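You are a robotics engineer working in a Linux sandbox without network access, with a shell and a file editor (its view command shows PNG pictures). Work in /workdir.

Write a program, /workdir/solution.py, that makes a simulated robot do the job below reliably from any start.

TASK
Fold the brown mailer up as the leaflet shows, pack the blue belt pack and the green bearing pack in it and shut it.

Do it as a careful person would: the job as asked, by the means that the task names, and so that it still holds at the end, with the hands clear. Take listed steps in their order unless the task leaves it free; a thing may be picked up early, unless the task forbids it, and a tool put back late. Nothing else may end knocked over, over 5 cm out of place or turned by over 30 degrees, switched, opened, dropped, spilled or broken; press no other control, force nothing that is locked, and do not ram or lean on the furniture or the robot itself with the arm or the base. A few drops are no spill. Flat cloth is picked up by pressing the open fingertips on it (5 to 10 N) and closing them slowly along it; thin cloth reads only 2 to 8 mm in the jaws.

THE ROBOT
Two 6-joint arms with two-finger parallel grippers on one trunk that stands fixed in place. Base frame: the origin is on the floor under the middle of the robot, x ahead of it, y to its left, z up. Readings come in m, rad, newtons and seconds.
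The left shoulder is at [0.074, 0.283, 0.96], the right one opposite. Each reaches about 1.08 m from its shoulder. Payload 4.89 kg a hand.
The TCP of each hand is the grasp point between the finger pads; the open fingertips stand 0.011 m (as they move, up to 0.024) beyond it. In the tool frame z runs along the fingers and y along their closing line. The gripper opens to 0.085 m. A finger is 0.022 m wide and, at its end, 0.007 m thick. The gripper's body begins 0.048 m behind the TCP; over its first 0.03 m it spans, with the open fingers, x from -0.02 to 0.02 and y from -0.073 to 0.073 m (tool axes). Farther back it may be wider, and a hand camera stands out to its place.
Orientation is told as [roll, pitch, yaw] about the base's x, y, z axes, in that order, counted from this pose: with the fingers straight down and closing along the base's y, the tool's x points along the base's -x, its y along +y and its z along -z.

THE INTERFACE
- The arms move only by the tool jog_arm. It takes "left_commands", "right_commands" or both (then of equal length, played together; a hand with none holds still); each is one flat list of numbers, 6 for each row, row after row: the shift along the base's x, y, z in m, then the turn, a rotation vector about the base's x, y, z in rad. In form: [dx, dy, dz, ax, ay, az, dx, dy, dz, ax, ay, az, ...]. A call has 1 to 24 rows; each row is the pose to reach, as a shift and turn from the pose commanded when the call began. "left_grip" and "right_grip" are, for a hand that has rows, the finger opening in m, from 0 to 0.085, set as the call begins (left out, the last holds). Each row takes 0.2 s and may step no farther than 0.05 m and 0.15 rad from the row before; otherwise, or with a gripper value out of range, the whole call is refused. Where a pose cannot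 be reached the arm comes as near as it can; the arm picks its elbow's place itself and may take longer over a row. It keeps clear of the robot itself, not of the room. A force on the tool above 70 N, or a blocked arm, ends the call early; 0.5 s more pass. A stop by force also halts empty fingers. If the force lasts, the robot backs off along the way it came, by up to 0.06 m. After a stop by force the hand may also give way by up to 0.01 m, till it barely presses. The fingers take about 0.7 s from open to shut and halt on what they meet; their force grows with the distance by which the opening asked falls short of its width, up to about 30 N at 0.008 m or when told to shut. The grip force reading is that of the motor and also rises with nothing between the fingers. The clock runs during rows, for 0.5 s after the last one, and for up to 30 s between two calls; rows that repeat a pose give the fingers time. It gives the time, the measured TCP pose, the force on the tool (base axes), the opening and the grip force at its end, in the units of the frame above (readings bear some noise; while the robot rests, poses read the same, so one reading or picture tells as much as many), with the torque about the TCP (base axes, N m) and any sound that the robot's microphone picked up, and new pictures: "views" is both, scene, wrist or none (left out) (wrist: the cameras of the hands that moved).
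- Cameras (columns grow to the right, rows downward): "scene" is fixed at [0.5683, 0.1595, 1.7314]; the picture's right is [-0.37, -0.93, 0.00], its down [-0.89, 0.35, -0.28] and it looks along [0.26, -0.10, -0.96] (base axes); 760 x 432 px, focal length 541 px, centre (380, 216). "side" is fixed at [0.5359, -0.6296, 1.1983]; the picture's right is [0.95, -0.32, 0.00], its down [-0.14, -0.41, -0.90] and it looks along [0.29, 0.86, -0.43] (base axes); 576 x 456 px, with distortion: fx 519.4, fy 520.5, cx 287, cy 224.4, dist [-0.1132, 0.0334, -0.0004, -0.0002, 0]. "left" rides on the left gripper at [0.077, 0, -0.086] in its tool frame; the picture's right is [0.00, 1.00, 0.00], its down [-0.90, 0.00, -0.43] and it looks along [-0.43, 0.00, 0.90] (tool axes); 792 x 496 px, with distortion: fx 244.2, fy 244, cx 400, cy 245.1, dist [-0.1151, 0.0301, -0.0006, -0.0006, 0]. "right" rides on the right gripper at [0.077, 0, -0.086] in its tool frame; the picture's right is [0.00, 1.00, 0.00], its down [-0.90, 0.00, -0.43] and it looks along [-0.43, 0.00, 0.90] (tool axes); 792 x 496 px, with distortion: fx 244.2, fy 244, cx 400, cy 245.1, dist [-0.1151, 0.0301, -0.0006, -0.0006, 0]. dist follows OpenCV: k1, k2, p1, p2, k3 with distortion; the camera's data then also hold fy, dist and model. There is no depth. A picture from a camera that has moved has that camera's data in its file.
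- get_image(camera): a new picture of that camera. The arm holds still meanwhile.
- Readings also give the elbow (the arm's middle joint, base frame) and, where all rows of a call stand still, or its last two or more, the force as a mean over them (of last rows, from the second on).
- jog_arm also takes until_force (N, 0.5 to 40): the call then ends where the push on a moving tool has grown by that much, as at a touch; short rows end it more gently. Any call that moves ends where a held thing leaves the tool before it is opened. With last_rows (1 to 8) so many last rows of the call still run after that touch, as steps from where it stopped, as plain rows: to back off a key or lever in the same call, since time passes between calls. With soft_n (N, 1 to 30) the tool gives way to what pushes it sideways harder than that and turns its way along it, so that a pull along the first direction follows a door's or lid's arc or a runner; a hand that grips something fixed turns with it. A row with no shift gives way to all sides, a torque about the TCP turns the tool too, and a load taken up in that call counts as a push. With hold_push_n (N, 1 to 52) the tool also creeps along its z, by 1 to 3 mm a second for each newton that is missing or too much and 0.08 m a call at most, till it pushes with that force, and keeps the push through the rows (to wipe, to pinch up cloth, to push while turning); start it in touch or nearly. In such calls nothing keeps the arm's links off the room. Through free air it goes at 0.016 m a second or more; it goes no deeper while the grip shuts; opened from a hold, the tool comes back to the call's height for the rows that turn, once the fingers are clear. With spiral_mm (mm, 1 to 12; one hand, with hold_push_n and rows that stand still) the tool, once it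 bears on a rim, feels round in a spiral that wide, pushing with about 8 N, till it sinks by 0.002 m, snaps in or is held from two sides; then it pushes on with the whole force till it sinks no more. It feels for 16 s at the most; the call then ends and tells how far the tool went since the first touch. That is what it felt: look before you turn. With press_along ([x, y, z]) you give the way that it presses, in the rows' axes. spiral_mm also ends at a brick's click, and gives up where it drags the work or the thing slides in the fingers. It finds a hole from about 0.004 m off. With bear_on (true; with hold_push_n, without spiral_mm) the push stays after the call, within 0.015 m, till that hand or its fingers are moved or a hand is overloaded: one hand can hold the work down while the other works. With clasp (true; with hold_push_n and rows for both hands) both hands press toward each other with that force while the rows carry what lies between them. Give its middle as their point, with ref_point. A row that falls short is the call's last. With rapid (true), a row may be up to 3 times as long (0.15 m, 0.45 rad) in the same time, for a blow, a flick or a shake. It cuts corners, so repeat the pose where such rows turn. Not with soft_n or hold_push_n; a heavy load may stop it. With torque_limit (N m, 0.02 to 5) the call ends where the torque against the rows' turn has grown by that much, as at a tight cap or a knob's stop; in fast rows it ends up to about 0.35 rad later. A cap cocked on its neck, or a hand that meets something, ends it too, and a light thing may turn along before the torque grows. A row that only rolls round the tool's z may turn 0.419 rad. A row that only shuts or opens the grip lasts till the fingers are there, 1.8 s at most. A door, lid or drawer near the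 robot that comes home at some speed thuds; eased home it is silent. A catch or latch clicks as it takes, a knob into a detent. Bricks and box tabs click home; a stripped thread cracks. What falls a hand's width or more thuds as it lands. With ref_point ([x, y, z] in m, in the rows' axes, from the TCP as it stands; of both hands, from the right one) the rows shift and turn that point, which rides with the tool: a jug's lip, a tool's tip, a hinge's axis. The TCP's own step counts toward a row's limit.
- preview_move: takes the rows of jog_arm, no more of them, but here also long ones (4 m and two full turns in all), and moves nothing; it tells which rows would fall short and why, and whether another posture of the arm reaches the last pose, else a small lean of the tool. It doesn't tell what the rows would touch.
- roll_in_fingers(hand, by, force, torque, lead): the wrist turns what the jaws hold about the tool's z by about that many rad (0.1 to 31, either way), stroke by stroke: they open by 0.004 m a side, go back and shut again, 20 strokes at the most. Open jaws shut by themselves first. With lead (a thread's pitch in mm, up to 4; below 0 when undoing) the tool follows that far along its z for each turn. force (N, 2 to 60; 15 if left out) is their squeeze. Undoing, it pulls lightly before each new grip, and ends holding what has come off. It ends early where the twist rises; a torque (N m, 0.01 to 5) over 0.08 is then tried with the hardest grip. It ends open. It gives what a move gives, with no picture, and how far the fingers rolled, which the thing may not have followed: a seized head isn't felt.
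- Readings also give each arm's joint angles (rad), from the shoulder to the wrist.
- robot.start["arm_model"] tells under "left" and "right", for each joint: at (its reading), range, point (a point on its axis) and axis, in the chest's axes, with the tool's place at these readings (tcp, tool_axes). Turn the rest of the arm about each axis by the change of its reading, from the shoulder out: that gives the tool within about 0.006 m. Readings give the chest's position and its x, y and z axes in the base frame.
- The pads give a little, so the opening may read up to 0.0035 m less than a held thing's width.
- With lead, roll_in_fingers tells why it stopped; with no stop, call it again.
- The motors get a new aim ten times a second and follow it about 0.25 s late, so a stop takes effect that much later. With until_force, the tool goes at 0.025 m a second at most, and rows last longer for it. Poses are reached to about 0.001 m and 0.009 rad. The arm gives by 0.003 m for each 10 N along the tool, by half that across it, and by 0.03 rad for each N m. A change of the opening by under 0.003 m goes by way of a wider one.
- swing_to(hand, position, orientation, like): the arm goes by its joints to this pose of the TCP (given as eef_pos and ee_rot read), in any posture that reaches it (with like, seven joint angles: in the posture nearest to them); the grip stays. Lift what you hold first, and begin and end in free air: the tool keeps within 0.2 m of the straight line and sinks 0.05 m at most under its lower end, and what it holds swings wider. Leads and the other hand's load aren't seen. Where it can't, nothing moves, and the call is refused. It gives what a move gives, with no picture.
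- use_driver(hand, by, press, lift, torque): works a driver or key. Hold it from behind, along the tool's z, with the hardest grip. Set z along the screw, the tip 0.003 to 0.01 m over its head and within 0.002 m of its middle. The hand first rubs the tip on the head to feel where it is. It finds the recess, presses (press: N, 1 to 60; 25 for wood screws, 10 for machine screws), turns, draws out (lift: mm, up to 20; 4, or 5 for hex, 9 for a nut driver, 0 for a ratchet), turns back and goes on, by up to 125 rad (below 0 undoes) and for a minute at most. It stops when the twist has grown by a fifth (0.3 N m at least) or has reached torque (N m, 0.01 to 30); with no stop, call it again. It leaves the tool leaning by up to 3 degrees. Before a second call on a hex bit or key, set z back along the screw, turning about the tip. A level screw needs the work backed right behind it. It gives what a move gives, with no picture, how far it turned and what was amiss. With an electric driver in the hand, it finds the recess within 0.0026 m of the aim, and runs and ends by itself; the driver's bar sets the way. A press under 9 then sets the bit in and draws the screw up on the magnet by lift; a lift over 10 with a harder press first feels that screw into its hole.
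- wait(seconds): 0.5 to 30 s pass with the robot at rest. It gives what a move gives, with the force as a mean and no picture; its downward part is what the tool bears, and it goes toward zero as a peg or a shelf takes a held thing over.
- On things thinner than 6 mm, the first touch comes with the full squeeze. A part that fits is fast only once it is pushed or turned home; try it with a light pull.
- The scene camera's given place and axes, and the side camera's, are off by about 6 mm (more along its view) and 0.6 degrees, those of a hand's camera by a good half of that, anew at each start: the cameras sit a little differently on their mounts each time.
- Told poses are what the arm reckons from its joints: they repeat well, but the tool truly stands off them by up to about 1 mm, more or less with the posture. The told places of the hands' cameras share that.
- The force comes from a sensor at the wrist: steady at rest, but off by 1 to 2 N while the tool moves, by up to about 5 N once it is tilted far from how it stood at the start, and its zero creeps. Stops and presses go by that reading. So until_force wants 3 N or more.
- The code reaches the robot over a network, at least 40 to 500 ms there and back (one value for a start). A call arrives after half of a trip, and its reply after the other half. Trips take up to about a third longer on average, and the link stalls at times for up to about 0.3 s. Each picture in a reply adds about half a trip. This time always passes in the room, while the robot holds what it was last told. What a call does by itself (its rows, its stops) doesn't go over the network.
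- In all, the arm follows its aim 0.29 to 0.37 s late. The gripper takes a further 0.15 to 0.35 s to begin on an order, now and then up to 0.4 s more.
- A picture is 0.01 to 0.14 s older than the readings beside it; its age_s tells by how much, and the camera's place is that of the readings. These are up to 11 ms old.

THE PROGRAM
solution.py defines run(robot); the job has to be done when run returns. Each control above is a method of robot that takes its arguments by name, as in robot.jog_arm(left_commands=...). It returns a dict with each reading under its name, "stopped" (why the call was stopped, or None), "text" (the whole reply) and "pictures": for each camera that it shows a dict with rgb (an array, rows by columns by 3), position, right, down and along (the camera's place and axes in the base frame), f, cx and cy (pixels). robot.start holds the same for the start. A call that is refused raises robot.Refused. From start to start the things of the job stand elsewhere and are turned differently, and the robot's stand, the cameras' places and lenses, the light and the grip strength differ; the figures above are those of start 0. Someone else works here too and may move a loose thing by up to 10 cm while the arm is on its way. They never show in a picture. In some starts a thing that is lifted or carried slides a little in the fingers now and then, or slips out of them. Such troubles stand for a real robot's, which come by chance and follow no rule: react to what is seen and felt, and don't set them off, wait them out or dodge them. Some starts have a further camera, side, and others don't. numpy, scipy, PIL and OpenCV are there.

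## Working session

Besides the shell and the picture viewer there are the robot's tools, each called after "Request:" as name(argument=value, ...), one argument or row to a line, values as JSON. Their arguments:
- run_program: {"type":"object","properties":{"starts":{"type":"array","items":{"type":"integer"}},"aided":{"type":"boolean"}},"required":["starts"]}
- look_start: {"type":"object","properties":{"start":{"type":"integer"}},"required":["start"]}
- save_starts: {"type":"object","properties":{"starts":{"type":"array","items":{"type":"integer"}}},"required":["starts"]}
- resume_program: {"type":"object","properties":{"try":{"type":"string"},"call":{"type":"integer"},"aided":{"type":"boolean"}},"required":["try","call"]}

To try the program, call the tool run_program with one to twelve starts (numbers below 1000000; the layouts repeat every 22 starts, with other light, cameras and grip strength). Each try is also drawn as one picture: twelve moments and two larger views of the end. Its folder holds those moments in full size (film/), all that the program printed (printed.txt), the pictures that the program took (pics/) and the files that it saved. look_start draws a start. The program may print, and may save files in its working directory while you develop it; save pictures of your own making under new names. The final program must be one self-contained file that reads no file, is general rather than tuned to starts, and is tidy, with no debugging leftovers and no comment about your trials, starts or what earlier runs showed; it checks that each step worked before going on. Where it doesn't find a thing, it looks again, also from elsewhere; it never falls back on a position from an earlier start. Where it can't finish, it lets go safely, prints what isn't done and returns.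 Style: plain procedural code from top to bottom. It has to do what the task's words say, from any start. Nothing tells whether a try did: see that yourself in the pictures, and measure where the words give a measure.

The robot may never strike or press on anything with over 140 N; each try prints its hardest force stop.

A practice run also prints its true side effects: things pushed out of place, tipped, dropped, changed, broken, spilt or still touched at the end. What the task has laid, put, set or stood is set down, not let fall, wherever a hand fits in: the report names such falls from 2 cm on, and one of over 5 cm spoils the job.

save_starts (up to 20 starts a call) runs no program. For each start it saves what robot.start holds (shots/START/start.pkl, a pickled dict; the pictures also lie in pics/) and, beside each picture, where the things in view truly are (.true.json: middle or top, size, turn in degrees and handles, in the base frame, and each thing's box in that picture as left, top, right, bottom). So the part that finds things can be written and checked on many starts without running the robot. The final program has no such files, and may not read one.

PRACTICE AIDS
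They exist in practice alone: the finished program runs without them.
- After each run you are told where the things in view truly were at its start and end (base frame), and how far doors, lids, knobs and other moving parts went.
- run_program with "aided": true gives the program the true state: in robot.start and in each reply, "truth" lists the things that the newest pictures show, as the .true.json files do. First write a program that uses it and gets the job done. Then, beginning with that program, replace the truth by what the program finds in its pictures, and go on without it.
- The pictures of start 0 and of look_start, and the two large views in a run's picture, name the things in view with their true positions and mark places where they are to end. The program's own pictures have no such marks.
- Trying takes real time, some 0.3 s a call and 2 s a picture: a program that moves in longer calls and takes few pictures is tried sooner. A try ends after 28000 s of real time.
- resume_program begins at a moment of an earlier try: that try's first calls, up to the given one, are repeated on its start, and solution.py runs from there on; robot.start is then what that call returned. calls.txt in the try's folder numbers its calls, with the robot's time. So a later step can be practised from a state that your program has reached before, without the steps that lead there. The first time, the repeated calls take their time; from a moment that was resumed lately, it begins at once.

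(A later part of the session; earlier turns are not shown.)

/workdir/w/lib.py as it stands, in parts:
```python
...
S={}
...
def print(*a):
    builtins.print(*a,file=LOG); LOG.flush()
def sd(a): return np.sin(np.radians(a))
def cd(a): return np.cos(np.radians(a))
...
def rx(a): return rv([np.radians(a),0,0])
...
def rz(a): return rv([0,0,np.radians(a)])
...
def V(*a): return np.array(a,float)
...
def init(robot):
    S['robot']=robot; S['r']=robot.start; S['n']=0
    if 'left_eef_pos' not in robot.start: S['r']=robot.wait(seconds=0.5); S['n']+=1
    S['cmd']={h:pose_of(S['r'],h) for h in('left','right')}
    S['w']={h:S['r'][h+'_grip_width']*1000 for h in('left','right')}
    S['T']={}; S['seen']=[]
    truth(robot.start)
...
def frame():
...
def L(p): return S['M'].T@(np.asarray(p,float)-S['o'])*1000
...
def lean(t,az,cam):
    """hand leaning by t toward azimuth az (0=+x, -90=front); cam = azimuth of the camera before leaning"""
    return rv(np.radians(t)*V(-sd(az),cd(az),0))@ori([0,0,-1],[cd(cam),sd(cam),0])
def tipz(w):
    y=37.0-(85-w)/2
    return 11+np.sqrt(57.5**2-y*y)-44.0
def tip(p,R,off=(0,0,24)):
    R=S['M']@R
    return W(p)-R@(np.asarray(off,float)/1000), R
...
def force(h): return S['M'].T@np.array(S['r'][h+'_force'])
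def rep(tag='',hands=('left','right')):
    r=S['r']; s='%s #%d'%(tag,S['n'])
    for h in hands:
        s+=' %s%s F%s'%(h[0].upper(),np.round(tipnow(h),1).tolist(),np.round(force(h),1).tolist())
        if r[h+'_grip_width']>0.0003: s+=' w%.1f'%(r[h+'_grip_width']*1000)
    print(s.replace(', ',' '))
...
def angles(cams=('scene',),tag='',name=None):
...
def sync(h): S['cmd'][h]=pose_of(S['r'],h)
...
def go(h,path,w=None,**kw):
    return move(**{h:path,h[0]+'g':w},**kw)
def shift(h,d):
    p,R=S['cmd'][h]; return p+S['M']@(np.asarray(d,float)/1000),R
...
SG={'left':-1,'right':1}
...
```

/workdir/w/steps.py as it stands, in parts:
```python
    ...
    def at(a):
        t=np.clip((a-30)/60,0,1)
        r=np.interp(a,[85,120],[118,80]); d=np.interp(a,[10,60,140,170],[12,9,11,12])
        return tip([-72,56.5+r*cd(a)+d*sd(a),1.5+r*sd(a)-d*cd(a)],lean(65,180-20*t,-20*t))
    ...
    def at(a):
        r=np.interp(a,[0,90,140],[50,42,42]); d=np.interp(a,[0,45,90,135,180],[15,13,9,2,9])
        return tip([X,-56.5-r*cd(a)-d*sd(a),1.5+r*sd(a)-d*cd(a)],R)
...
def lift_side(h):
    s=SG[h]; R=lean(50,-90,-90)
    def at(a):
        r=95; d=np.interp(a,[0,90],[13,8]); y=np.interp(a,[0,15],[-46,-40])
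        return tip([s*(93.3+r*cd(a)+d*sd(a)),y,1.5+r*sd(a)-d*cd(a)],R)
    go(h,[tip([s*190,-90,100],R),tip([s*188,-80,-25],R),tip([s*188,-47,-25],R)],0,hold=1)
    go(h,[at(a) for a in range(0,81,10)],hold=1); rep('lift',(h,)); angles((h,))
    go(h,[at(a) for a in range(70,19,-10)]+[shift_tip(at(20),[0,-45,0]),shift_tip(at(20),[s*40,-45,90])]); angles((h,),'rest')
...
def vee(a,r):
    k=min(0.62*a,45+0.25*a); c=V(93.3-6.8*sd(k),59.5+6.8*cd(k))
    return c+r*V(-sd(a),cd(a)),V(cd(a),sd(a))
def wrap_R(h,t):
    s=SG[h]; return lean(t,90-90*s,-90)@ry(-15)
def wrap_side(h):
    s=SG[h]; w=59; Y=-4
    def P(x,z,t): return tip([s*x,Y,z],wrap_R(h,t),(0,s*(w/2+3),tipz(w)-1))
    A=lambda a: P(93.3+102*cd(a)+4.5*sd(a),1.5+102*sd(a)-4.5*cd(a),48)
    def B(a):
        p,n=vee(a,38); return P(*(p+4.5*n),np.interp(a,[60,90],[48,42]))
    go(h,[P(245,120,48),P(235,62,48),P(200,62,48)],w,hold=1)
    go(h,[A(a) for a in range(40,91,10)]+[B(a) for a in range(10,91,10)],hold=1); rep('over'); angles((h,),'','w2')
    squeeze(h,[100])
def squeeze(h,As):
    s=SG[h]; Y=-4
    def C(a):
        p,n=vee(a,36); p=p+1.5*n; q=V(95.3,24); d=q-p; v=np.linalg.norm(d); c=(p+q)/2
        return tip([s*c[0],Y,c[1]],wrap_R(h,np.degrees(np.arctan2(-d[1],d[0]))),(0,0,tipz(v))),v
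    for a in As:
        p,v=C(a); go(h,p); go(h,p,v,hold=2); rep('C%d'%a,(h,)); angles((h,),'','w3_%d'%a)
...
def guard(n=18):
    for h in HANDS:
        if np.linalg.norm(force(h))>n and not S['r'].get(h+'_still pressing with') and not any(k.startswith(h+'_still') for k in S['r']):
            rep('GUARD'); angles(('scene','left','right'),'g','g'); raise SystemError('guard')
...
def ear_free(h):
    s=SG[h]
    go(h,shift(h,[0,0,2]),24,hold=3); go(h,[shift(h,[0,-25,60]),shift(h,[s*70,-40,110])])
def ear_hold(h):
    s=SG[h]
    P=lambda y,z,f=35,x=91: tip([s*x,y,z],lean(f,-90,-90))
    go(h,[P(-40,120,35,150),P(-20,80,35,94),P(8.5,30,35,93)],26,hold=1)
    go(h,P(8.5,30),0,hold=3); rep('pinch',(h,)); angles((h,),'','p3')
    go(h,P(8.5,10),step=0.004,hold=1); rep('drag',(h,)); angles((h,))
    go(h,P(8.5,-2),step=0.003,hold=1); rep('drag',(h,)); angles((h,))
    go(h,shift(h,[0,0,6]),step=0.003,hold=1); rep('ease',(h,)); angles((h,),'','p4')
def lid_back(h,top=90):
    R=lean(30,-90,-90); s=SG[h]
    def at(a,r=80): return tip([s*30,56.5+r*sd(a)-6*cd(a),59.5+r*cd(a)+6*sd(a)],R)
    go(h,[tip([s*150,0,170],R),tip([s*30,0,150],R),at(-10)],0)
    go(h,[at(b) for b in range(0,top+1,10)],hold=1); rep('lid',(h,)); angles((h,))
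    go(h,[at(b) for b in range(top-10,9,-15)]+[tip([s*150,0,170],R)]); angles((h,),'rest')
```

View /tmp/m.png

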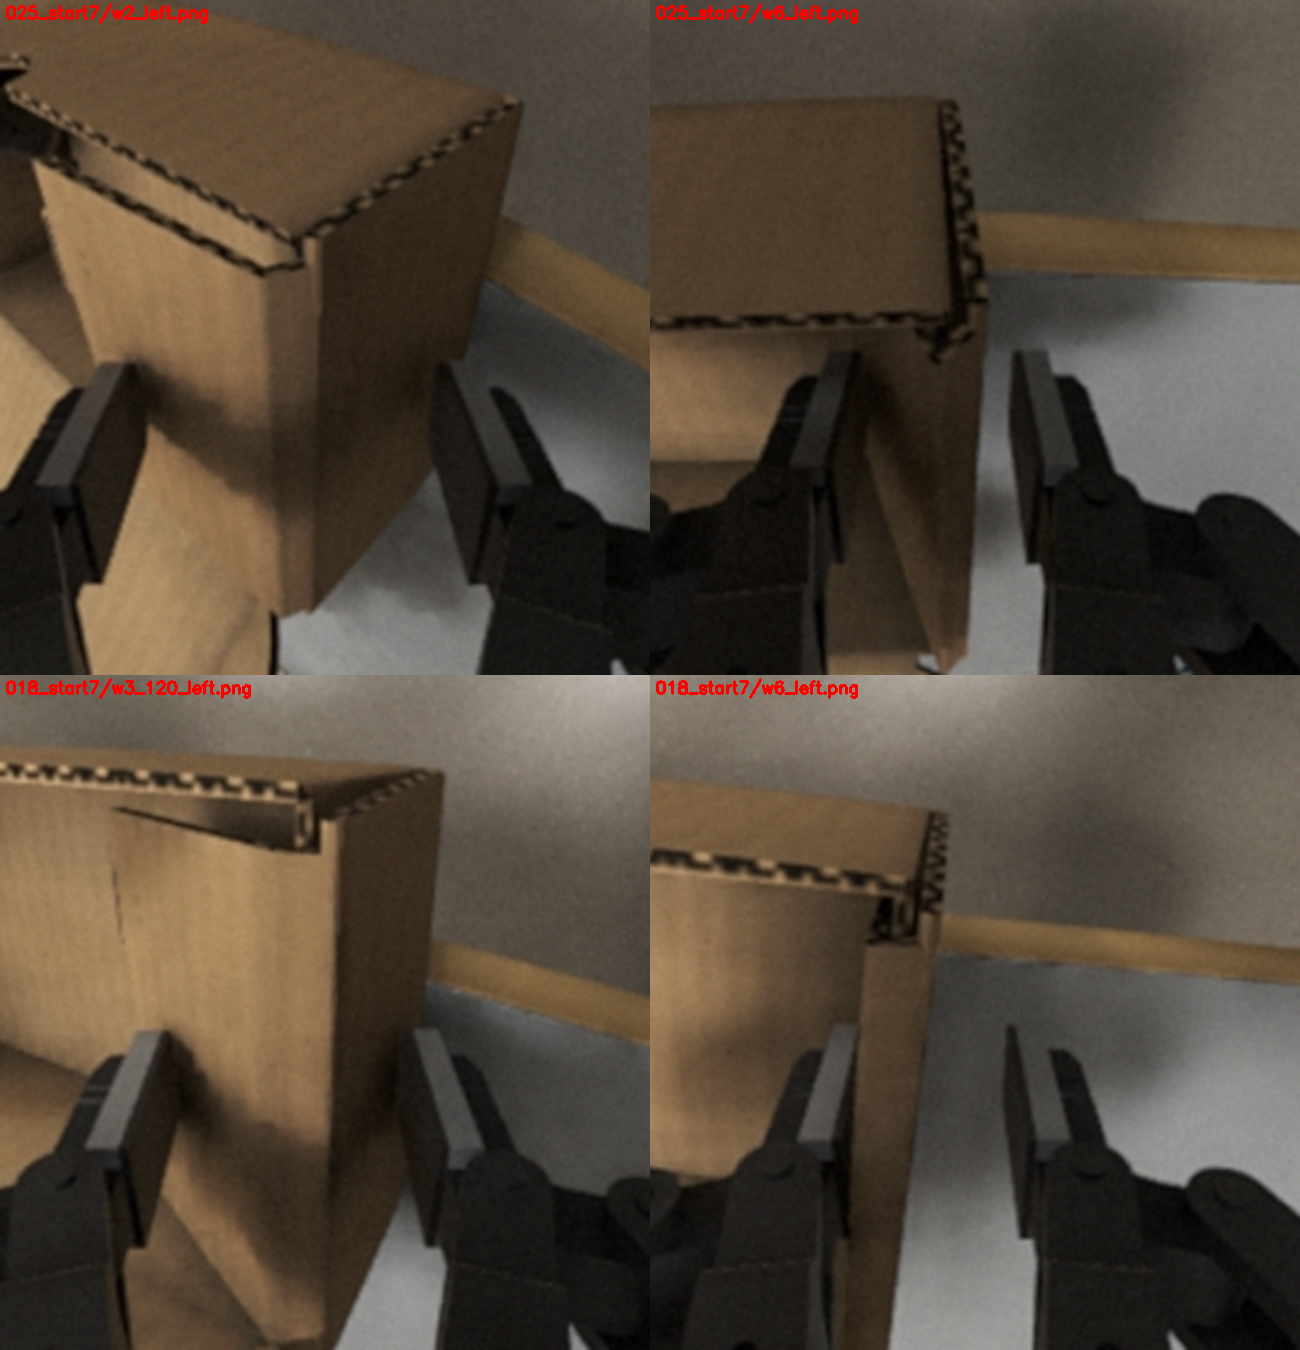

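```bash
cd /workdir
python3 - <<'E'
s=open('w/steps.py').read()
s=s.replace("""    go(h,P(8.5,10),step=0.004,hold=1); rep('drag',(h,)); angles((h,))
    go(h,P(8.5,-2),step=0.003,hold=1); rep('drag',(h,)); angles((h,))
""","""    go(h,P(8.5,7),step=0.004,hold=1); rep('drag',(h,)); angles((h,))
""").replace("p,n=vee(a,38); return","p,n=vee(a,np.interp(a,[20,50,80,90],[32,22,22,30])); return").replace("A=lambda a: P(93.3+102*cd(a)+4.5*sd(a),1.5+102*sd(a)-4.5*cd(a),48)","A=lambda a: P(93.3+99*cd(a)+4.5*sd(a),1.5+99*sd(a)-4.5*cd(a),48)")
s+='''def seat(h):
    s=SG[h]; P=lambda y,z,f: tip([s*90,y,z],lean(f,-90,-90))
    go(h,[P(5,25,25),P(22,24,35)],hold=1); rep('tilt',(h,)); angles((h,),'','s0')
    for z in (16,10,4,-2):
        go(h,P(22,z,35),step=0.003,hold=1); rep('seat',(h,)); angles((h,),'','s1_%d'%z)
        if force(h)[2]>30: break
    sync(h)
'''
open('w/steps.py','w').write(s)
E
cat > w/r.py <<'E'
def run(robot):
    init(robot); angles(('left','right')); frame()
    ear_hold('right'); guard(45)
    h='left'; lid_back(h,105); angles(('left','right')); frame(); wrap_side(h); guard(30)
    squeeze(h,[120,140,160,178]); seat(h)
    go(h,shift(h,[0,0,4]),30,hold=4); angles((h,),'open','w6')
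    go(h,shift(h,[0,-20,70]),hold=1); angles(('left','right'),'released','w7')
E
./mk
```

```text
(no output)
```

Request:
resume_program(
  try="014_start7",
  call=94,
  aided=true,
)

```text
start 7: the program ran to its end; ended at 211 s after 51 calls; force stops 0; side effects: mailer right front ear is still touched; mailer right back ear is still touched; picture: runs/026_start7/film.png
truly, at the start (base frame, m): brown mailer middle [0.751, 0.106, 0.741], turned -95.0 degrees; blue belt pack middle [0.933, 0.372, 0.748], turned -41.0 degrees; brown mailer inside top [0.755, 0.106, 0.743], turned -95.0 degrees; green bearing pack middle [0.914, -0.151, 0.748], turned 3.0 degrees; brown mailer right inner wall middle [0.735, -0.08, 0.741], turned to 0.0 degrees (shut 90.0, open 0.0); brown mailer left front ear middle [0.677, 0.228, 0.741], turned to -0.0 degrees (shut 90.0, open 0.0); green cloth middle [0.738, -0.399, 0.755], its own corners [[0.784, -0.355, 0.741], [0.672, -0.386, 0.741], [0.655, -0.457, 0.741], [0.863, -0.426, 0.741]], 30% lying open; brown mailer right front ear middle [0.657, -0.001, 0.741], turned to -0.0 degrees (shut 90.0, open 0.0); brown mailer right wall top middle [0.738, -0.048, 0.741], turned to 0.0 degrees (shut 90.0, open 0.0); brown mailer left inner wall middle [0.767, 0.292, 0.741], turned to 0.0 degrees (shut 90.0, open 0.0); brown mailer left wall top middle [0.764, 0.261, 0.741], turned to 0.0 degrees (shut 90.0, open 0.0); brown mailer left outer wall middle [0.761, 0.228, 0.741], turned to -0.0 degrees (shut 90.0, open 0.0); brown mailer right outer wall middle [0.74, -0.016, 0.741], turned to -0.0 degrees (shut 90.0, open 0.0); purple dusting nozzle middle [0.902, -0.305, 0.779], turned -90.0 degrees;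 brown mailer front wall middle [0.666, 0.114, 0.741], turned to 0.0 degrees (shut 90.0, open 0.0); brown mailer right back ear middle [0.825, -0.015, 0.741], turned to 0.0 degrees (shut 90.0, open 0.0)
truly, at the end (base frame, m): brown mailer middle [0.636, 0.092, 0.742], turned -86.0 degrees; blue belt pack middle [0.933, 0.372, 0.748], turned -41.0 degrees; brown mailer inside top [0.64, 0.092, 0.743], turned -86.0 degrees; green bearing pack middle [0.914, -0.151, 0.748], turned 3.0 degrees; brown mailer right front ear middle [0.609, 0.0, 0.77], turned to 89.6 degrees (shut 90.0, open 0.0); brown mailer left wall top middle [0.63, 0.182, 0.801], turned to 69.5 degrees (shut 90.0, open 0.0); brown mailer right back ear middle [0.673, 0.004, 0.769], turned to 89.7 degrees (shut 90.0, open 0.0); brown mailer right outer wall middle [0.644, -0.03, 0.742], turned to 0.6 degrees (shut 90.0, open 0.0); brown mailer left inner wall middle [0.63, 0.178, 0.773], turned to 109.0 degrees (shut 90.0, open 0.0); brown mailer left outer wall middle [0.63, 0.185, 0.771], turned to 89.8 degrees (shut 90.0, open 0.0); brown mailer left front ear middle [0.597, 0.18, 0.77], turned to 89.5 degrees (shut 90.0, open 0.0); brown mailer right wall top middle [0.646, -0.063, 0.742], turned to -0.6 degrees (shut 90.0, open 0.0); brown mailer left back ear middle [0.661, 0.184, 0.769], turned to 89.5 degrees (shut 90.0, open 0.0); brown mailer right inner wall middle [0.648, -0.094, 0.743], turned to 0.5 degrees (shut 90.0, open 0.0); brown mailer front wall middle [0.578, 0.088, 0.77], turned to 88.3 degrees (shut 90.0, open 0.0); brown mailer left lid wing middle [0.72, 0.195, 0.845], turned to 44.9 degrees (shut 90.0, open 0.0)
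truly, parts that move: brown mailer right inner wall turns from 90 (shut) to 0 (open) degrees: 0 at the start, 0 to 0.6 on the way, 0.5 at the end; brown mailer left front ear turns from 90 (shut) to 0 (open) degrees: -0 at the start, -0 to 90 on the way, 89.5 at the end; brown mailer right front ear turns from 90 (shut) to 0 (open) degrees: -0 at the start, -0 to 91 on the way, 89.6 at the end; brown mailer right wall top turns from 90 (shut) to 0 (open) degrees: 0 at the start, -0.6 to 0 on the way, -0.6 at the end; brown mailer left inner wall turns from 90 (shut) to 0 (open) degrees: 0 at the start, 0 to 109.4 on the way, 109 at the end; brown mailer left wall top turns from 90 (shut) to 0 (open) degrees: 0 at the start, 0 to 98.4 on the way, 69.5 at the end; brown mailer left outer wall turns from 90 (shut) to 0 (open) degrees: -0 at the start, -0 to 90.4 on the way, 89.8 at the end; brown mailer right outer wall turns from 90 (shut) to 0 (open) degrees: -0 at the start, -0 to 0.7 on the way, 0.6 at the end
```

```bash
cd /workdir; ./lg
```

```text
/workdir/runs/026_start7
   A  #2 [0, 0, 1] -85.0 0 bw=74 fw=78 lbe=83 lfe=83 LW=45 low=37 rbe=81 rfe=81 RW=48
pinch #4 R[91.1 9.1 29.4] F[-0.3 -0.7 2.1] w3.1
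   A  #5 [-2, 0, 2] -85.0 0 bw=74 fw=78 lfe=83 rbe=86 rfe=86 RW=48
drag #6 R[90.6 8.6 12.9] F[-0.7 -4.5 14.9] w3.1
   A  #7 [-1, 4, 2] -85.0 0 bw=91 fw=89 lfe=83 rbe=89 rfe=89 RW=48
ease #8 R[91.0 9.0 12.9] F[-0.5 -0.8 3.9] w3.1
   A  #9 [0, 4, 2] -85.0 0 bw=91 fw=89 lfe=83 rbe=89 rfe=89 RW=48
lid #11 L[-30.2 135.9 53.4] F[-0.5 0.5 -0.1]
   A  #12 [1, 6, 2] -85.0 0 bw=91 fw=89 lbe=86 LW=45 l=-102 rbe=89 rfe=89 RW=48
   A rest #14 [1, 5, 2] -85.0 0 bw=91 fw=89 LW=45 l=-55 rbe=90 rfe=90 RW=48
   A  #16 [1, 5, 1] -85.0 0 bw=91 fw=89 LW=45 l=-55 rbe=90 rfe=90 RW=48
over #18 L[-82.2 -4.4 47.4] F[-1.4 0.8 -0.8] w59.7 R[90.4 4.6 12.9] F[1.8 0.0 4.7] w3.1
   A  #19 [1, 0, 1] -85.0 0 bw=91 fw=89 lbe=90 lfe=90 liw=20 LW=45 low=90 lwt=63 rbe=91 rfe=91
C100 #21 L[-73.8 -4.6 43.3] F[-0.5 0.2 -1.2] w55.8
   A  #22 [1, 0, 1] -85.0 0 bw=91 fw=89 lbe=90 lfe=90 liw=20 low=89 lwt=75 rbe=91 rfe=91
C120 #24 L[-76.0 -4.9 36.8] F[-0.1 -0.7 -0.9] w46.0
   A  #25 [1, 0, 1] -85.0 0 bw=91 fw=89 lbe=89 lfe=89 liw=19 low=88 lwt=96 rbe=91 rfe=90
C140 #27 L[-79.6 -5.0 30.6] F[0.1 -0.4 -1.2] w34.7
   A  #28 [0, 0, 2] -85.0 0 bw=91 fw=89 lbe=89 lfe=89 liw=38 low=88 lwt=98 rbe=90 rfe=90
   !!#29 stopped in row 2 (left hand): the held thing left the tool; the commanded pose is now the measured one
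C160 #31 L[-84.6 -3.8 24.8] F[0.8 -0.3 -1.8] w23.8
   A  #32 [-1, 0, 2] -85.0 0 bw=91 fw=89 lbe=90 lfe=89 liw=59 low=89 lwt=98 rbe=89 rfe=89
C178 #34 L[-89.1 -3.6 26.9] F[1.8 -0.7 5.4] w16.8
   A  #35 [-3, 1, 1] -85.0 0 bw=91 fw=89 lbe=90 lfe=90 liw=92 low=90 lwt=76 rbe=88 rfe=88
tilt #36 L[-89.4 21.0 25.5] F[3.4 -4.2 2.9] w13.7
   A  #37 [1, 9, 1] -90.0 0 bw=91 fw=88 lbe=90 lfe=90 liw=108 low=90 lwt=70 rbe=91 rfe=89
seat #38 L[-89.3 22.9 18.5] F[3.0 -1.9 3.9] w13.3
   A  #39 [1, 9, 2] -90.0 0 bw=91 fw=88 lbe=90 lfe=90 liw=109 low=90 lwt=70 rbe=91 rfe=89
   !!#40 stopped in row 3 (left hand): the held thing left the tool; the commanded pose is now the measured one
seat #41 L[-90.2 23.1 10.1] F[1.0 0.4 -0.9] w11.3
   A  #42 [-1, 4, 1] -87.0 0 bw=91 fw=88 lbe=90 lfe=90 liw=109 low=90 lwt=69 rbe=90 rfe=89
seat #43 L[-89.6 22.1 8.8] F[-0.3 -0.5 11.7] w11.3
   A  #44 [-1, 4, 2] -87.0 0 bw=91 fw=88 lbe=90 lfe=90 liw=109 low=90 lwt=70 rbe=90 rfe=89
seat #45 L[-89.5 22.0 8.4] F[-1.2 0.4 23.3] w11.3
   A  #46 [-1, 4, 2] -87.0 0 bw=91 fw=88 lbe=90 lfe=90 liw=109 low=90 lwt=70 rbe=90 rfe=89
   A open #48 [-1, 4, 2] -87.0 1 bw=91 fw=88 lbe=90 lfe=90 liw=109 low=90 lwt=70 rbe=90 rfe=90
   A released #51 [-1, 3, 2] -86.0 0 bw=91 fw=88 lbe=90 lfe=90 liw=109 LW=45 low=90 lwt=70 rbe=90 rfe=90
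```

```bash
cd /workdir
cat > w/r.py <<'E'
def run(robot):
    init(robot); angles(('left','right')); frame()
    h='left'; s=-1
    go(h,shift(h,[0,0,3]),hold=1); go(h,shift(h,[0,0,0]),0,hold=3); rep('shut'); angles((h,),'','w4')
    print({k:v for k,v in S['T']['brown mailer left inner wall'].items()}); print(L(S['T']['brown mailer left inner wall']['pivot']))
    go(h,shift(h,[0,0,0]),30,hold=4); angles((h,),'open','w6')
    go(h,shift(h,[0,-20,70]),hold=1)
    R=lean(0,0,-90); P=lambda z: tip([s*87,0,z],R)
    go(h,[P(90),P(70)],0,hold=2)
    go(h,P(55),until_force=4); rep('touch',(h,))
    for i in range(4):
        go(h,shift(h,[0,0,-3]),step=0.002,hold=2); rep('press',(h,)); angles((h,))
    go(h,P(100)); angles((h,),'off','w7')
    R=lean(25,0,-90)@rz(0); go(h,tip([-60,0,110],lean(0,0,-90))); angles((h,),'off','w8')
E
./mk
```

```text
(no output)
```

Request:
resume_program(
  try="026_start7",
  call=139,
  aided=true,
)

```text
start 7: the program ran to its end; ended at 227 s after 22 calls; force stops 0; side effects: mailer right front ear is still touched; mailer right back ear is still touched; picture: runs/027_start7/film.png
truly, at the start (base frame, m): brown mailer middle [0.751, 0.106, 0.741], turned -95.0 degrees; blue belt pack middle [0.933, 0.372, 0.748], turned -41.0 degrees; brown mailer inside top [0.755, 0.106, 0.743], turned -95.0 degrees; green bearing pack middle [0.914, -0.151, 0.748], turned 3.0 degrees; brown mailer right inner wall middle [0.735, -0.08, 0.741], turned to 0.0 degrees (shut 90.0, open 0.0); brown mailer left front ear middle [0.677, 0.228, 0.741], turned to -0.0 degrees (shut 90.0, open 0.0); green cloth middle [0.738, -0.399, 0.755], its own corners [[0.784, -0.355, 0.741], [0.672, -0.386, 0.741], [0.655,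 -0.457, 0.741], [0.863, -0.426, 0.741]], 30% lying open; brown mailer right front ear middle [0.657, -0.001, 0.741], turned to -0.0 degrees (shut 90.0, open 0.0); brown mailer right wall top middle [0.738, -0.048, 0.741], turned to 0.0 degrees (shut 90.0, open 0.0); brown mailer left inner wall middle [0.767, 0.292, 0.741], turned to 0.0 degrees (shut 90.0, open 0.0); brown mailer left wall top middle [0.764, 0.261, 0.741], turned to 0.0 degrees (shut 90.0, open 0.0); brown mailer left outer wall middle [0.761, 0.228, 0.741], turned to -0.0 degrees (shut 90.0, open 0.0); brown mailer right outer wall middle [0.74, -0.016, 0.741], turned to -0.0 degrees (shut 90.0, open 0.0); purple dusting nozzle middle [0.902, -0.305, 0.779], turned -90.0 degrees; brown mailer front wall middle [0.666, 0.114, 0.741], turned to 0.0 degrees (shut 90.0, open 0.0); brown mailer right back ear middle [0.825, -0.015, 0.741], turned to 0.0 degrees (shut 90.0, open 0.0)
truly, at the end (base frame, m): brown mailer middle [0.636, 0.092, 0.742], turned -86.0 degrees; blue belt pack middle [0.933, 0.372, 0.748], turned -41.0 degrees; brown mailer inside top [0.64, 0.092, 0.743], turned -86.0 degrees; green bearing pack middle [0.914, -0.151, 0.748], turned 3.0 degrees; brown mailer right front ear middle [0.609, 0.0, 0.77], turned to 89.5 degrees (shut 90.0, open 0.0); brown mailer right back ear middle [0.673, 0.004, 0.769], turned to 89.7 degrees (shut 90.0, open 0.0); brown mailer right outer wall middle [0.644, -0.031, 0.742], turned to 0.6 degrees (shut 90.0, open 0.0); brown mailer right wall top middle [0.646, -0.063, 0.742], turned to -0.6 degrees (shut 90.0, open 0.0); brown mailer left wall top middle [0.629, 0.182, 0.799], turned to 92.7 degrees (shut 90.0, open 0.0); brown mailer left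 lid wing middle [0.72, 0.195, 0.845], turned to 44.8 degrees (shut 90.0, open 0.0); brown mailer right inner wall middle [0.648, -0.095, 0.742], turned to 0.5 degrees (shut 90.0, open 0.0); brown mailer front wall middle [0.578, 0.088, 0.77], turned to 88.3 degrees (shut 90.0, open 0.0); brown mailer left inner wall middle [0.63, 0.178, 0.771], turned to 86.6 degrees (shut 90.0, open 0.0); brown mailer left outer wall middle [0.629, 0.185, 0.771], turned to 89.5 degrees (shut 90.0, open 0.0); brown mailer back wall middle [0.691, 0.095, 0.771], turned to 90.9 degrees (shut 90.0, open 0.0); brown mailer left back ear middle [0.66, 0.184, 0.769], turned to 89.5 degrees (shut 90.0, open 0.0)
truly, parts that move: brown mailer right inner wall turns from 90 (shut) to 0 (open) degrees: 0 at the start, 0 to 0.6 on the way, 0.5 at the end; brown mailer left front ear turns from 90 (shut) to 0 (open) degrees: -0 at the start, -0 to 90 on the way, 89.5 at the end; brown mailer right front ear turns from 90 (shut) to 0 (open) degrees: -0 at the start, -0 to 91 on the way, 89.5 at the end; brown mailer right wall top turns from 90 (shut) to 0 (open) degrees: 0 at the start, -0.6 to 0 on the way, -0.6 at the end; brown mailer left inner wall turns from 90 (shut) to 0 (open) degrees: 0 at the start, 0 to 109.4 on the way, 86.6 at the end; brown mailer left wall top turns from 90 (shut) to 0 (open) degrees: 0 at the start, 0 to 98.4 on the way, 92.7 at the end; brown mailer left outer wall turns from 90 (shut) to 0 (open) degrees: -0 at the start, -0 to 90.4 on the way, 89.5 at the end; brown mailer right outer wall turns from 90 (shut) to 0 (open) degrees: -0 at the start, -0 to 0.7 on the way, 0.6 at the end
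```

```bash
cd /workdir; ./lg
```

```text
/workdir/runs/027_start7
   A  #2 [0, 0, 2] -87.0 0 bw=91 fw=88 lbe=90 lfe=90 liw=109 low=90 lwt=70 rbe=90 rfe=89
shut #4 L[-89.9 15.6 8.5] F[-1.9 -0.4 16.6] w10.1 R[90.6 4.9 13.5] F[-0.2 0.6 2.0] w3.1
   A  #5 [0, 0, 2] -87.0 0 bw=91 fw=88 lbe=90 lfe=90 liw=108 low=90 lwt=72 rbe=90 rfe=90
{'name': 'brown mailer left inner wall', 'centre': [0.632, 0.179, 0.773], 'handles': [[0.632, 0.179, 0.752]], 'moves': 'turns', 'axis': [1.0, 0.06, 0.0], 'pivot': [0.631, 0.179, 0.802], 'now': 107.9, 'shut_open': [90.0, 0.0]}
[-87.178   -0.5952  62.    ]
   A open #7 [0, 0, 1] -87.0 0 bw=91 fw=88 lbe=90 lfe=90 liw=101 low=90 lwt=78 rbe=90 rfe=90
   !!#9 heard: click, click
touch #10 L[-87.8 0.8 61.0] F[0.8 0.5 1.0]
press #11 L[-87.8 0.7 60.7] F[-0.3 -1.1 7.0]
   A  #12 [0, -1, 2] -86.0 0 bw=91 fw=88 lbe=90 lfe=90 liw=96 LW=45 low=90 lwt=83 rbe=90 rfe=90
press #13 L[-87.2 0.8 60.4] F[0.6 -3.3 13.5]
   A  #14 [0, -1, 2] -86.0 0 bw=91 fw=88 lbe=90 lfe=90 liw=96 LW=45 low=90 lwt=83 rbe=90 rfe=90
press #15 L[-87.2 0.8 59.9] F[0.7 -4.8 17.9]
   A  #16 [0, -1, 2] -86.0 0 bw=91 fw=88 lbe=90 lfe=90 liw=92 LW=45 low=90 lwt=89 rbe=90 rfe=90
press #17 L[-86.9 0.8 59.3] F[0.5 -6.1 24.9]
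   A  #18 [0, -1, 2] -86.0 0 bw=91 fw=88 lbe=90 lfe=90 liw=86 LW=45 low=90 lwt=94 rbe=90 rfe=90
   A off #20 [0, -1, 2] -86.0 0 bw=91 fw=88 lbe=90 lfe=90 liw=87 LW=45 low=90 lwt=93 rbe=90 rfe=90
   A off #22 [0, -1, 2] -86.0 0 bw=91 fw=88 lbe=90 liw=87 LW=45 low=90 lwt=93 rbe=90 rfe=90
```

```bash
cd /workdir
cat >> w/steps.py <<'E'
def roll_side(h):
    s=SG[h]
    wrap_side(h); guard(30); squeeze(h,[120,140,160,178])
    go(h,tip([s*90,-4,20],wrap_R(h,0)),step=0.004,hold=1)
    go(h,shift(h,[0,0,0]),0,hold=3); rep('shut'); angles((h,),'','w4')
    go(h,shift(h,[0,0,0]),30,hold=4); angles((h,),'open','w6')
    R=lean(0,0,-90); P=lambda z: tip([s*88,0,z],R)
    go(h,[shift(h,[0,-10,65])],hold=1); go(h,[P(90),P(72)],0,hold=2); angles((h,),'free')
    go(h,P(50),until_force=16); rep('press',(h,)); angles((h,))
    go(h,P(100),hold=1); angles((h,),'off','w7')
def hold_roll(h):
    s=SG[h]; R=lean(0,0,-90); P=lambda z: tip([s*90,0,z],R)
    go(h,[P(100)],30,hold=2); go(h,P(25),hold=1); go(h,P(25),0,hold=3); go(h,P(22),hold=1); rep('roll')
def free_roll(h):
    s=SG[h]; R=lean(0,0,-90); P=lambda z,x=90: tip([s*x,0,z],R)
    go(h,P(25),30,hold=3); go(h,[P(100),P(140,170)])
E
cat > w/r.py <<'E'
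def run(robot):
    init(robot); angles(('left','right')); frame()
    hold_roll('left'); ear_free('right'); angles(('left','right')); frame()
    lift_side('right'); angles(('left','right')); frame(); roll_side('right')
    go('right',shift('right',[90,0,40])); free_roll('left'); angles(('left','right','scene'),'end','end')
E
./mk
```

```text
(no output)
```

Request:
resume_program(
  try="027_start7",
  call=161,
  aided=true,
)

```text
start 7: the program ran to its end; ended at 285 s after 54 calls; force stops 0; side effects: none; picture: runs/028_start7/film.png
truly, at the start (base frame, m): brown mailer middle [0.751, 0.106, 0.741], turned -95.0 degrees; blue belt pack middle [0.933, 0.372, 0.748], turned -41.0 degrees; brown mailer inside top [0.755, 0.106, 0.743], turned -95.0 degrees; green bearing pack middle [0.914, -0.151, 0.748], turned 3.0 degrees; brown mailer right inner wall middle [0.735, -0.08, 0.741], turned to 0.0 degrees (shut 90.0, open 0.0); brown mailer left front ear middle [0.677, 0.228, 0.741], turned to -0.0 degrees (shut 90.0, open 0.0); green cloth middle [0.738, -0.399, 0.755], its own corners [[0.784, -0.355, 0.741], [0.672, -0.386, 0.741], [0.655, -0.457, 0.741], [0.863, -0.426, 0.741]], 30% lying open; brown mailer right front ear middle [0.657, -0.001, 0.741], turned to -0.0 degrees (shut 90.0, open 0.0); brown mailer right wall top middle [0.738, -0.048, 0.741], turned to 0.0 degrees (shut 90.0, open 0.0); brown mailer left inner wall middle [0.767, 0.292, 0.741], turned to 0.0 degrees (shut 90.0, open 0.0); brown mailer left wall top middle [0.764, 0.261, 0.741], turned to 0.0 degrees (shut 90.0, open 0.0); brown mailer left outer wall middle [0.761, 0.228, 0.741], turned to -0.0 degrees (shut 90.0, open 0.0); brown mailer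 right outer wall middle [0.74, -0.016, 0.741], turned to -0.0 degrees (shut 90.0, open 0.0); purple dusting nozzle middle [0.902, -0.305, 0.779], turned -90.0 degrees; brown mailer front wall middle [0.666, 0.114, 0.741], turned to 0.0 degrees (shut 90.0, open 0.0); brown mailer right back ear middle [0.825, -0.015, 0.741], turned to 0.0 degrees (shut 90.0, open 0.0)
truly, at the end (base frame, m): brown mailer middle [0.636, 0.092, 0.741], turned -86.0 degrees; blue belt pack middle [0.933, 0.372, 0.748], turned -41.0 degrees; brown mailer inside top [0.64, 0.092, 0.743], turned -86.0 degrees; green bearing pack middle [0.914, -0.151, 0.748], turned 3.0 degrees; brown mailer left lid wing middle [0.723, 0.195, 0.844], turned to 44.8 degrees (shut 90.0, open 0.0); brown mailer left wall top middle [0.63, 0.182, 0.799], turned to 91.4 degrees (shut 90.0, open 0.0); brown mailer right wall top middle [0.642, 0.002, 0.8], turned to 90.0 degrees (shut 90.0, open 0.0); brown mailer right lid wing middle [0.736, 0.002, 0.845], turned to 47.3 degrees (shut 90.0, open 0.0); brown mailer left outer wall middle [0.63, 0.185, 0.771], turned to 89.5 degrees (shut 90.0, open 0.0); brown mailer right outer wall middle [0.643, -0.001, 0.771], turned to 89.5 degrees (shut 90.0, open 0.0); brown mailer left inner wall middle [0.63, 0.178, 0.771], turned to 87.9 degrees (shut 90.0, open 0.0); brown mailer right inner wall middle [0.642, 0.006, 0.771], turned to 89.3 degrees (shut 90.0, open 0.0); brown mailer left front ear middle [0.597, 0.18, 0.77], turned to 89.5 degrees (shut 90.0, open 0.0); brown mailer left back ear middle [0.662, 0.184, 0.769], turned to 89.5 degrees (shut 90.0, open 0.0); brown mailer right front ear middle [0.61, 0.0, 0.77], turned to 89.5 degrees (shut 90.0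, open 0.0); brown mailer right back ear middle [0.674, 0.004, 0.769], turned to 89.5 degrees (shut 90.0, open 0.0)
truly, parts that move: brown mailer right inner wall turns from 90 (shut) to 0 (open) degrees: 0 at the start, 0 to 108.2 on the way, 89.3 at the end; brown mailer left front ear turns from 90 (shut) to 0 (open) degrees: -0 at the start, -0 to 90 on the way, 89.5 at the end; brown mailer right front ear turns from 90 (shut) to 0 (open) degrees: -0 at the start, -0 to 90 on the way, 89.5 at the end; brown mailer right wall top turns from 90 (shut) to 0 (open) degrees: 0 at the start, -0.6 to 99.1 on the way, 90 at the end; brown mailer left inner wall turns from 90 (shut) to 0 (open) degrees: 0 at the start, 0 to 109.2 on the way, 87.9 at the end; brown mailer left wall top turns from 90 (shut) to 0 (open) degrees: 0 at the start, 0 to 94 on the way, 91.4 at the end; brown mailer left outer wall turns from 90 (shut) to 0 (open) degrees: -0 at the start, -0 to 90.4 on the way, 89.5 at the end; brown mailer right outer wall turns from 90 (shut) to 0 (open) degrees: -0 at the start, -0 to 90.4 on the way, 89.5 at the end
```

```bash
cd /workdir; ./lg
```

```text
/workdir/runs/028_start7
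   A  #2 [0, 0, 2] -86.0 0 bw=91 fw=88 lfe=90 liw=87 LW=45 low=90 lwt=93 rbe=90 rfe=90
roll #6 L[-90.4 0.2 24.3] F[-0.0 -1.8 6.4] w9.7 R[90.2 4.7 13.0] F[-0.4 -0.8 1.6] w2.7
   A  #10 [0, -1, 1] -86.0 0 bw=91 fw=88 lfe=90 liw=88 LW=45 low=90 lwt=93 l=-54 rfe=81
lift #12 R[118.2 -40.0 93.6] F[1.0 -1.0 1.4]
   A  #13 [0, 1, 3] -86.0 1 bw=89 fw=88 lfe=90 liw=88 LW=45 low=90 lwt=93 rbe=89 rfe=88 riw=4 row=80 rwt=5
   A rest #15 [0, 1, 1] -86.0 0 bw=89 fw=88 lfe=90 liw=88 LW=45 low=90 lwt=93 l=-54 rbe=84 rfe=83
   A  #17 [0, 1, 1] -86.0 0 bw=89 fw=88 lfe=90 liw=88 LW=45 low=90 lwt=93 l=-54 rbe=84 rfe=83
over #19 L[-90.1 0.4 24.2] F[0.6 -0.1 6.1] w9.7 R[81.6 -4.0 46.3] F[-0.3 -1.3 1.6] w59.7
   A  #20 [0, 0, 1] -86.0 0 bw=89 fw=88 lfe=90 liw=88 LW=45 low=90 lwt=93 rbe=90 rfe=90 riw=10 row=90 rwt=73
C100 #22 R[73.9 -4.6 41.3] F[-0.7 -0.9 1.1] w55.8
   A  #23 [0, 0, 1] -86.0 0 bw=89 fw=88 lfe=90 liw=88 LW=45 low=90 lwt=93 rbe=90 rfe=90 riw=9 row=89 rwt=86
C120 #25 R[74.9 -4.5 35.2] F[-2.2 -1.4 1.8] w46.0
   A  #26 [0, 0, 1] -86.0 0 bw=89 fw=88 lfe=90 liw=88 LW=45 low=90 lwt=93 rbe=90 rfe=90 riw=14 row=90 rwt=99
C140 #28 R[79.2 -3.9 29.4] F[-0.8 -1.4 0.4] w33.9
   A  #29 [0, 0, 2] -86.0 0 bw=89 fw=88 lfe=90 liw=88 LW=45 low=90 lwt=93 rbe=90 rfe=90 riw=39 row=90 rwt=99
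   !!#30 stopped in row 2 (right hand): the held thing left the tool; the commanded pose is now the measured one
C160 #32 R[83.9 -4.2 25.5] F[-0.7 -1.6 1.2] w23.8
   A  #33 [0, 0, 2] -86.0 0 bw=89 fw=88 lbe=90 lfe=90 liw=88 low=90 lwt=93 rbe=89 rfe=89 riw=58 row=89 rwt=98
C178 #35 R[89.0 -3.6 27.1] F[-1.7 -1.4 6.7] w15.2
   A  #36 [1, 0, 1] -86.0 0 bw=89 fw=88 lbe=90 lfe=90 liw=88 low=90 lwt=93 rbe=90 rfe=90 riw=97 row=90 rwt=73
shut #38 L[-90.1 0.1 24.6] F[0.9 0.3 0.0] w9.7 R[90.3 -3.1 26.1] F[1.0 -0.8 14.8] w9.4
   A  #39 [0, 0, 2] -86.0 0 bw=89 fw=87 lbe=90 lfe=90 liw=88 low=90 lwt=93 rbe=90 rfe=90 riw=108 row=90 rwt=72
   A open #41 [0, 0, 2] -86.0 0 bw=89 fw=87 lbe=90 lfe=90 liw=88 low=90 lwt=93 rbe=90 rfe=90 riw=100 row=90 rwt=79
   A free #44 [0, 0, 2] -86.0 0 bw=89 fw=87 lbe=90 lfe=90 liw=88 low=90 lwt=93 rbe=90 rfe=90 riw=100 RW=47 row=90 rwt=80
   !!#45 heard: click, click
press #45 R[87.2 0.1 59.6] F[-0.3 0.5 1.8]
   A  #46 [0, 0, 2] -86.0 0 bw=89 fw=87 lbe=90 lfe=90 liw=88 low=90 lwt=93 rbe=90 rfe=90 riw=90 RW=47 row=90 rwt=90
   A off #48 [0, 0, 2] -86.0 0 bw=89 fw=87 lfe=90 liw=88 LW=45 low=90 lwt=93 rbe=90 rfe=90 riw=89 RW=47 row=90 rwt=90
   A end #54 [0, 0, 1] -86.0 0 bw=89 fw=87 lbe=90 lfe=90 liw=88 LW=45 low=90 lwt=91 l=-54 rbe=90 rfe=90 riw=89 RW=47 row=90 rwt=90
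```

```bash
cd /workdir
cat >> w/steps.py <<'E'
def pack_pose(name):
    t=S['T'][name]; return L(t['centre']),t['yaw']-S['yaw']
def put(h,name,w,turn,at,zt):
    c,a=pack_pose(name); a=(a+turn)%180-180
    end=-90 if turn else (0 if a>-90 else -180)
    P=lambda x,y,z,a,ww: tip([x,y,z],lean(0,0,a),(0,0,tipz(ww)))
    go(h,[P(c[0],c[1],130,a,w)],85,hold=1); angles((h,)); c,b=pack_pose(name); a+=(b+turn-a+90)%180-90
    go(h,[P(c[0],c[1],40,a,w),P(c[0],c[1],zt,a,w)],min(85,w+22),hold=1); go(h,shift(h,[0,0,0]),0,hold=4); rep('grip',(h,))
    s=SG[h]
    go(h,[P(c[0],c[1],zt+12,a,w),P(s*190,at[1],zt+12,end,w),P(s*170,at[1],zt+75,end,w),P(*at,zt+75,end,w),P(*at,zt+12,end,w)],hold=1); rep('over',(h,)); angles((h,),'','k1'+h)
    go(h,P(*at,zt-3,end,w),until_force=4); rep('down',(h,))
    go(h,shift(h,[0,0,0.5]),min(85,w+6),hold=3); angles((h,),'open'); go(h,P(*at,120,end,w),hold=1); angles((h,),'','k2'+h); print(pack_pose(name))
def push_blue(h):
    R=lean(0,0,-90); P=lambda y,z: tip([0,y,z],R)
    go(h,[P(-20,120)],0,hold=1); go(h,[P(-39,70),P(-39,9)],hold=1); go(h,P(-6,9),step=0.012,hold=1); rep('push',(h,))
    go(h,[P(-14,10),P(-14,110),tip([SG[h]*200,-14,140],R)]); angles((h,)); print(pack_pose('blue belt pack'))
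def lid_pt(l,s,n=0,x=0):
    """point s along the lid, n off its outer face; l = lid angle from upright"""
    return V(x,56.5-s*sd(l)+n*cd(l),59.5+s*cd(l)+n*sd(l))
def crease_flap(h):
    X=0
    def F(l,t,w,r=1,pre=0):
        return tip(lid_pt(l,109.5-pre,0,X)+r*V(0,-sd(t),cd(t))+(w-3)/2*V(0,cd(t),sd(t)),rx(t)@lean(0,0,0 if h=='right' else 180) if 0 else rx(t)@CAMR,(0,0,tipz(w)))
    CAMR=lean(0,0,0 if h=='right' else -180)
    go(h,[F(-62,0,70,70),F(-62,0,70,2)],70,hold=1); rep('astride',(h,)); angles((h,),'','f0')
    for w in (55,40,25,10):
        go(h,F(-62,0,w,2),w,hold=2)
    go(h,F(-62,0,3,2),0,hold=3); rep('pinch',(h,)); angles((h,),'','f1')
    go(h,[F(-62+t/6,t,3,2) for t in range(6,67,6)],hold=1); rep('bent',(h,)); angles((h,'left'),'','f2')
    go(h,[F(l,np.interp(l,[-50,0,24],[66,66,78]),3,2,1.5) for l in range(-48,25,6)],hold=1); rep('up',(h,)); angles((h,'left'),'','f3')
    go(h,[F(l,72,3,2) for l in (16,8)],hold=1)
    go(h,F(8,72,3,2),40,hold=3); go(h,F(8,72,3,80),hold=1); angles((h,'left'),'rest','f4')
E
python3 - <<'E'
s=open('/workdir/w/steps.py').read()
s=s.replace("rx(t)@lean(0,0,0 if h=='right' else 180) if 0 else rx(t)@CAMR","rx(t)@CAMR")
open('/workdir/w/steps.py','w').write(s)
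E
cat > w/r.py <<'E'
def run(robot):
    init(robot); angles(('left','right','scene')); frame()
    go('right',shift('right',[110,0,40])); go('left',shift('left',[0,0,1.5]),hold=1); go('left',shift('left',[0,65,0]),step=0.015,hold=1)
    go('left',shift('left',[0,0,0]),30,hold=3); go('left',[shift('left',[0,-10,75]),shift('left',[-90,-40,115])]); angles(('left','right','scene')); frame()
    put('left','blue belt pack',45,0,(0,0),6); push_blue('left'); frame()
    put('right','green bearing pack',75,90,(0,-19),4); frame()
    crease_flap('right')
E
./mk
```

```text
(no output)
```

Request:
resume_program(
  try="028_start7",
  call=209,
  aided=true,
)

```text
start 7: the program crashed; ended at 334 s after 39 calls; force stops 0; side effects: none; picture: runs/029_start7/film.png
truly, at the start (base frame, m): brown mailer middle [0.751, 0.106, 0.741], turned -95.0 degrees; blue belt pack middle [0.933, 0.372, 0.748], turned -41.0 degrees; brown mailer inside top [0.755, 0.106, 0.743], turned -95.0 degrees; green bearing pack middle [0.914, -0.151, 0.748], turned 3.0 degrees; brown mailer right inner wall middle [0.735, -0.08, 0.741], turned to 0.0 degrees (shut 90.0, open 0.0); brown mailer left front ear middle [0.677, 0.228, 0.741], turned to -0.0 degrees (shut 90.0, open 0.0); green cloth middle [0.738, -0.399, 0.755], its own corners [[0.784, -0.355, 0.741], [0.672, -0.386, 0.741], [0.655, -0.457, 0.741], [0.863, -0.426, 0.741]], 30% lying open; brown mailer right front ear middle [0.657, -0.001, 0.741], turned to -0.0 degrees (shut 90.0, open 0.0); brown mailer right wall top middle [0.738, -0.048, 0.741], turned to 0.0 degrees (shut 90.0, open 0.0); brown mailer left inner wall middle [0.767, 0.292, 0.741], turned to 0.0 degrees (shut 90.0, open 0.0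); brown mailer left wall top middle [0.764, 0.261, 0.741], turned to 0.0 degrees (shut 90.0, open 0.0); brown mailer left outer wall middle [0.761, 0.228, 0.741], turned to -0.0 degrees (shut 90.0, open 0.0); brown mailer right outer wall middle [0.74, -0.016, 0.741], turned to -0.0 degrees (shut 90.0, open 0.0); purple dusting nozzle middle [0.902, -0.305, 0.779], turned -90.0 degrees; brown mailer front wall middle [0.666, 0.114, 0.741], turned to 0.0 degrees (shut 90.0, open 0.0); brown mailer right back ear middle [0.825, -0.015, 0.741], turned to 0.0 degrees (shut 90.0, open 0.0)
truly, at the end (base frame, m): brown mailer middle [0.703, 0.096, 0.741], turned -86.0 degrees; blue belt pack middle [0.729, 0.098, 0.751], turned -86.0 degrees; brown mailer inside top [0.707, 0.097, 0.743], turned -86.0 degrees; green bearing pack middle [0.683, 0.095, 0.751], turned -86.0 degrees; brown mailer tuck flap middle [0.869, 0.108, 0.879], turned to -0.0 degrees (shut 90.0, open 0.0); brown mailer lid middle [0.804, 0.104, 0.832], turned to -53.4 degrees (shut 90.0, open 0.0); brown mailer right lid wing middle [0.803, 0.007, 0.845], turned to 47.3 degrees (shut 90.0, open 0.0); brown mailer left lid wing middle [0.789, 0.2, 0.844], turned to 44.8 degrees (shut 90.0, open 0.0); brown mailer back wall middle [0.759, 0.101, 0.771], turned to 89.3 degrees (shut 90.0, open 0.0); brown mailer left wall top middle [0.696, 0.187, 0.799], turned to 91.4 degrees (shut 90.0, open 0.0); brown mailer left outer wall middle [0.696, 0.19, 0.771], turned to 89.5 degrees (shut 90.0, open 0.0); brown mailer right wall top middle [0.709, 0.006, 0.8], turned to 90.0 degrees (shut 90.0, open 0.0); brown mailer left front ear middle [0.663, 0.184, 0.77], turned to 89.5 degrees (shut 90.0, open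 0.0); brown mailer left inner wall middle [0.697, 0.183, 0.771], turned to 87.9 degrees (shut 90.0, open 0.0); brown mailer right back ear middle [0.741, 0.009, 0.769], turned to 89.5 degrees (shut 90.0, open 0.0); brown mailer left back ear middle [0.728, 0.189, 0.769], turned to 89.5 degrees (shut 90.0, open 0.0)
truly, parts that move: brown mailer right inner wall turns from 90 (shut) to 0 (open) degrees: 0 at the start, 0 to 108.2 on the way, 89.3 at the end; brown mailer left front ear turns from 90 (shut) to 0 (open) degrees: -0 at the start, -0 to 89.8 on the way, 89.5 at the end; brown mailer right front ear turns from 90 (shut) to 0 (open) degrees: -0 at the start, -0 to 90 on the way, 89.5 at the end; brown mailer right wall top turns from 90 (shut) to 0 (open) degrees: 0 at the start, -0.6 to 99.1 on the way, 90 at the end; brown mailer left inner wall turns from 90 (shut) to 0 (open) degrees: 0 at the start, 0 to 87.9 on the way, 87.9 at the end; brown mailer left wall top turns from 90 (shut) to 0 (open) degrees: 0 at the start, 0 to 92.7 on the way, 91.4 at the end; brown mailer left outer wall turns from 90 (shut) to 0 (open) degrees: -0 at the start, -0 to 90.3 on the way, 89.5 at the end; brown mailer right outer wall turns from 90 (shut) to 0 (open) degrees: -0 at the start, -0 to 90.4 on the way, 89.5 at the end
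Traceback (most recent call last):
  File "solution.py", line 368, in run
    crease_flap('right')
    ~~~~~~~~~~~^^^^^^^^^
  File "solution.py", line 354, in crease_flap
    go(h,[F(-62,0,70,70),F(-62,0,70,2)],70,hold=1); rep('astride',(h,)); angles((h,),'','f0')
    ~~^^^^^^^^^^^^^^^^^^^^^^^^^^^^^^^^^^^^^^^^^^^^
  File "solution.py", line 138, in go
    return move(**{h:path,h[0]+'g':w},**kw)
  File "solution.py", line 120, in move
    if 'out of reach' in r['text'] or 'thud' in r['text']: rep('BAD'); raise SystemError('reach or thud')
                                                                       ^^^^^^^^^^^^^^^^^^^^^^^^^^^^^^^^^^
SystemError: reach or thud
```

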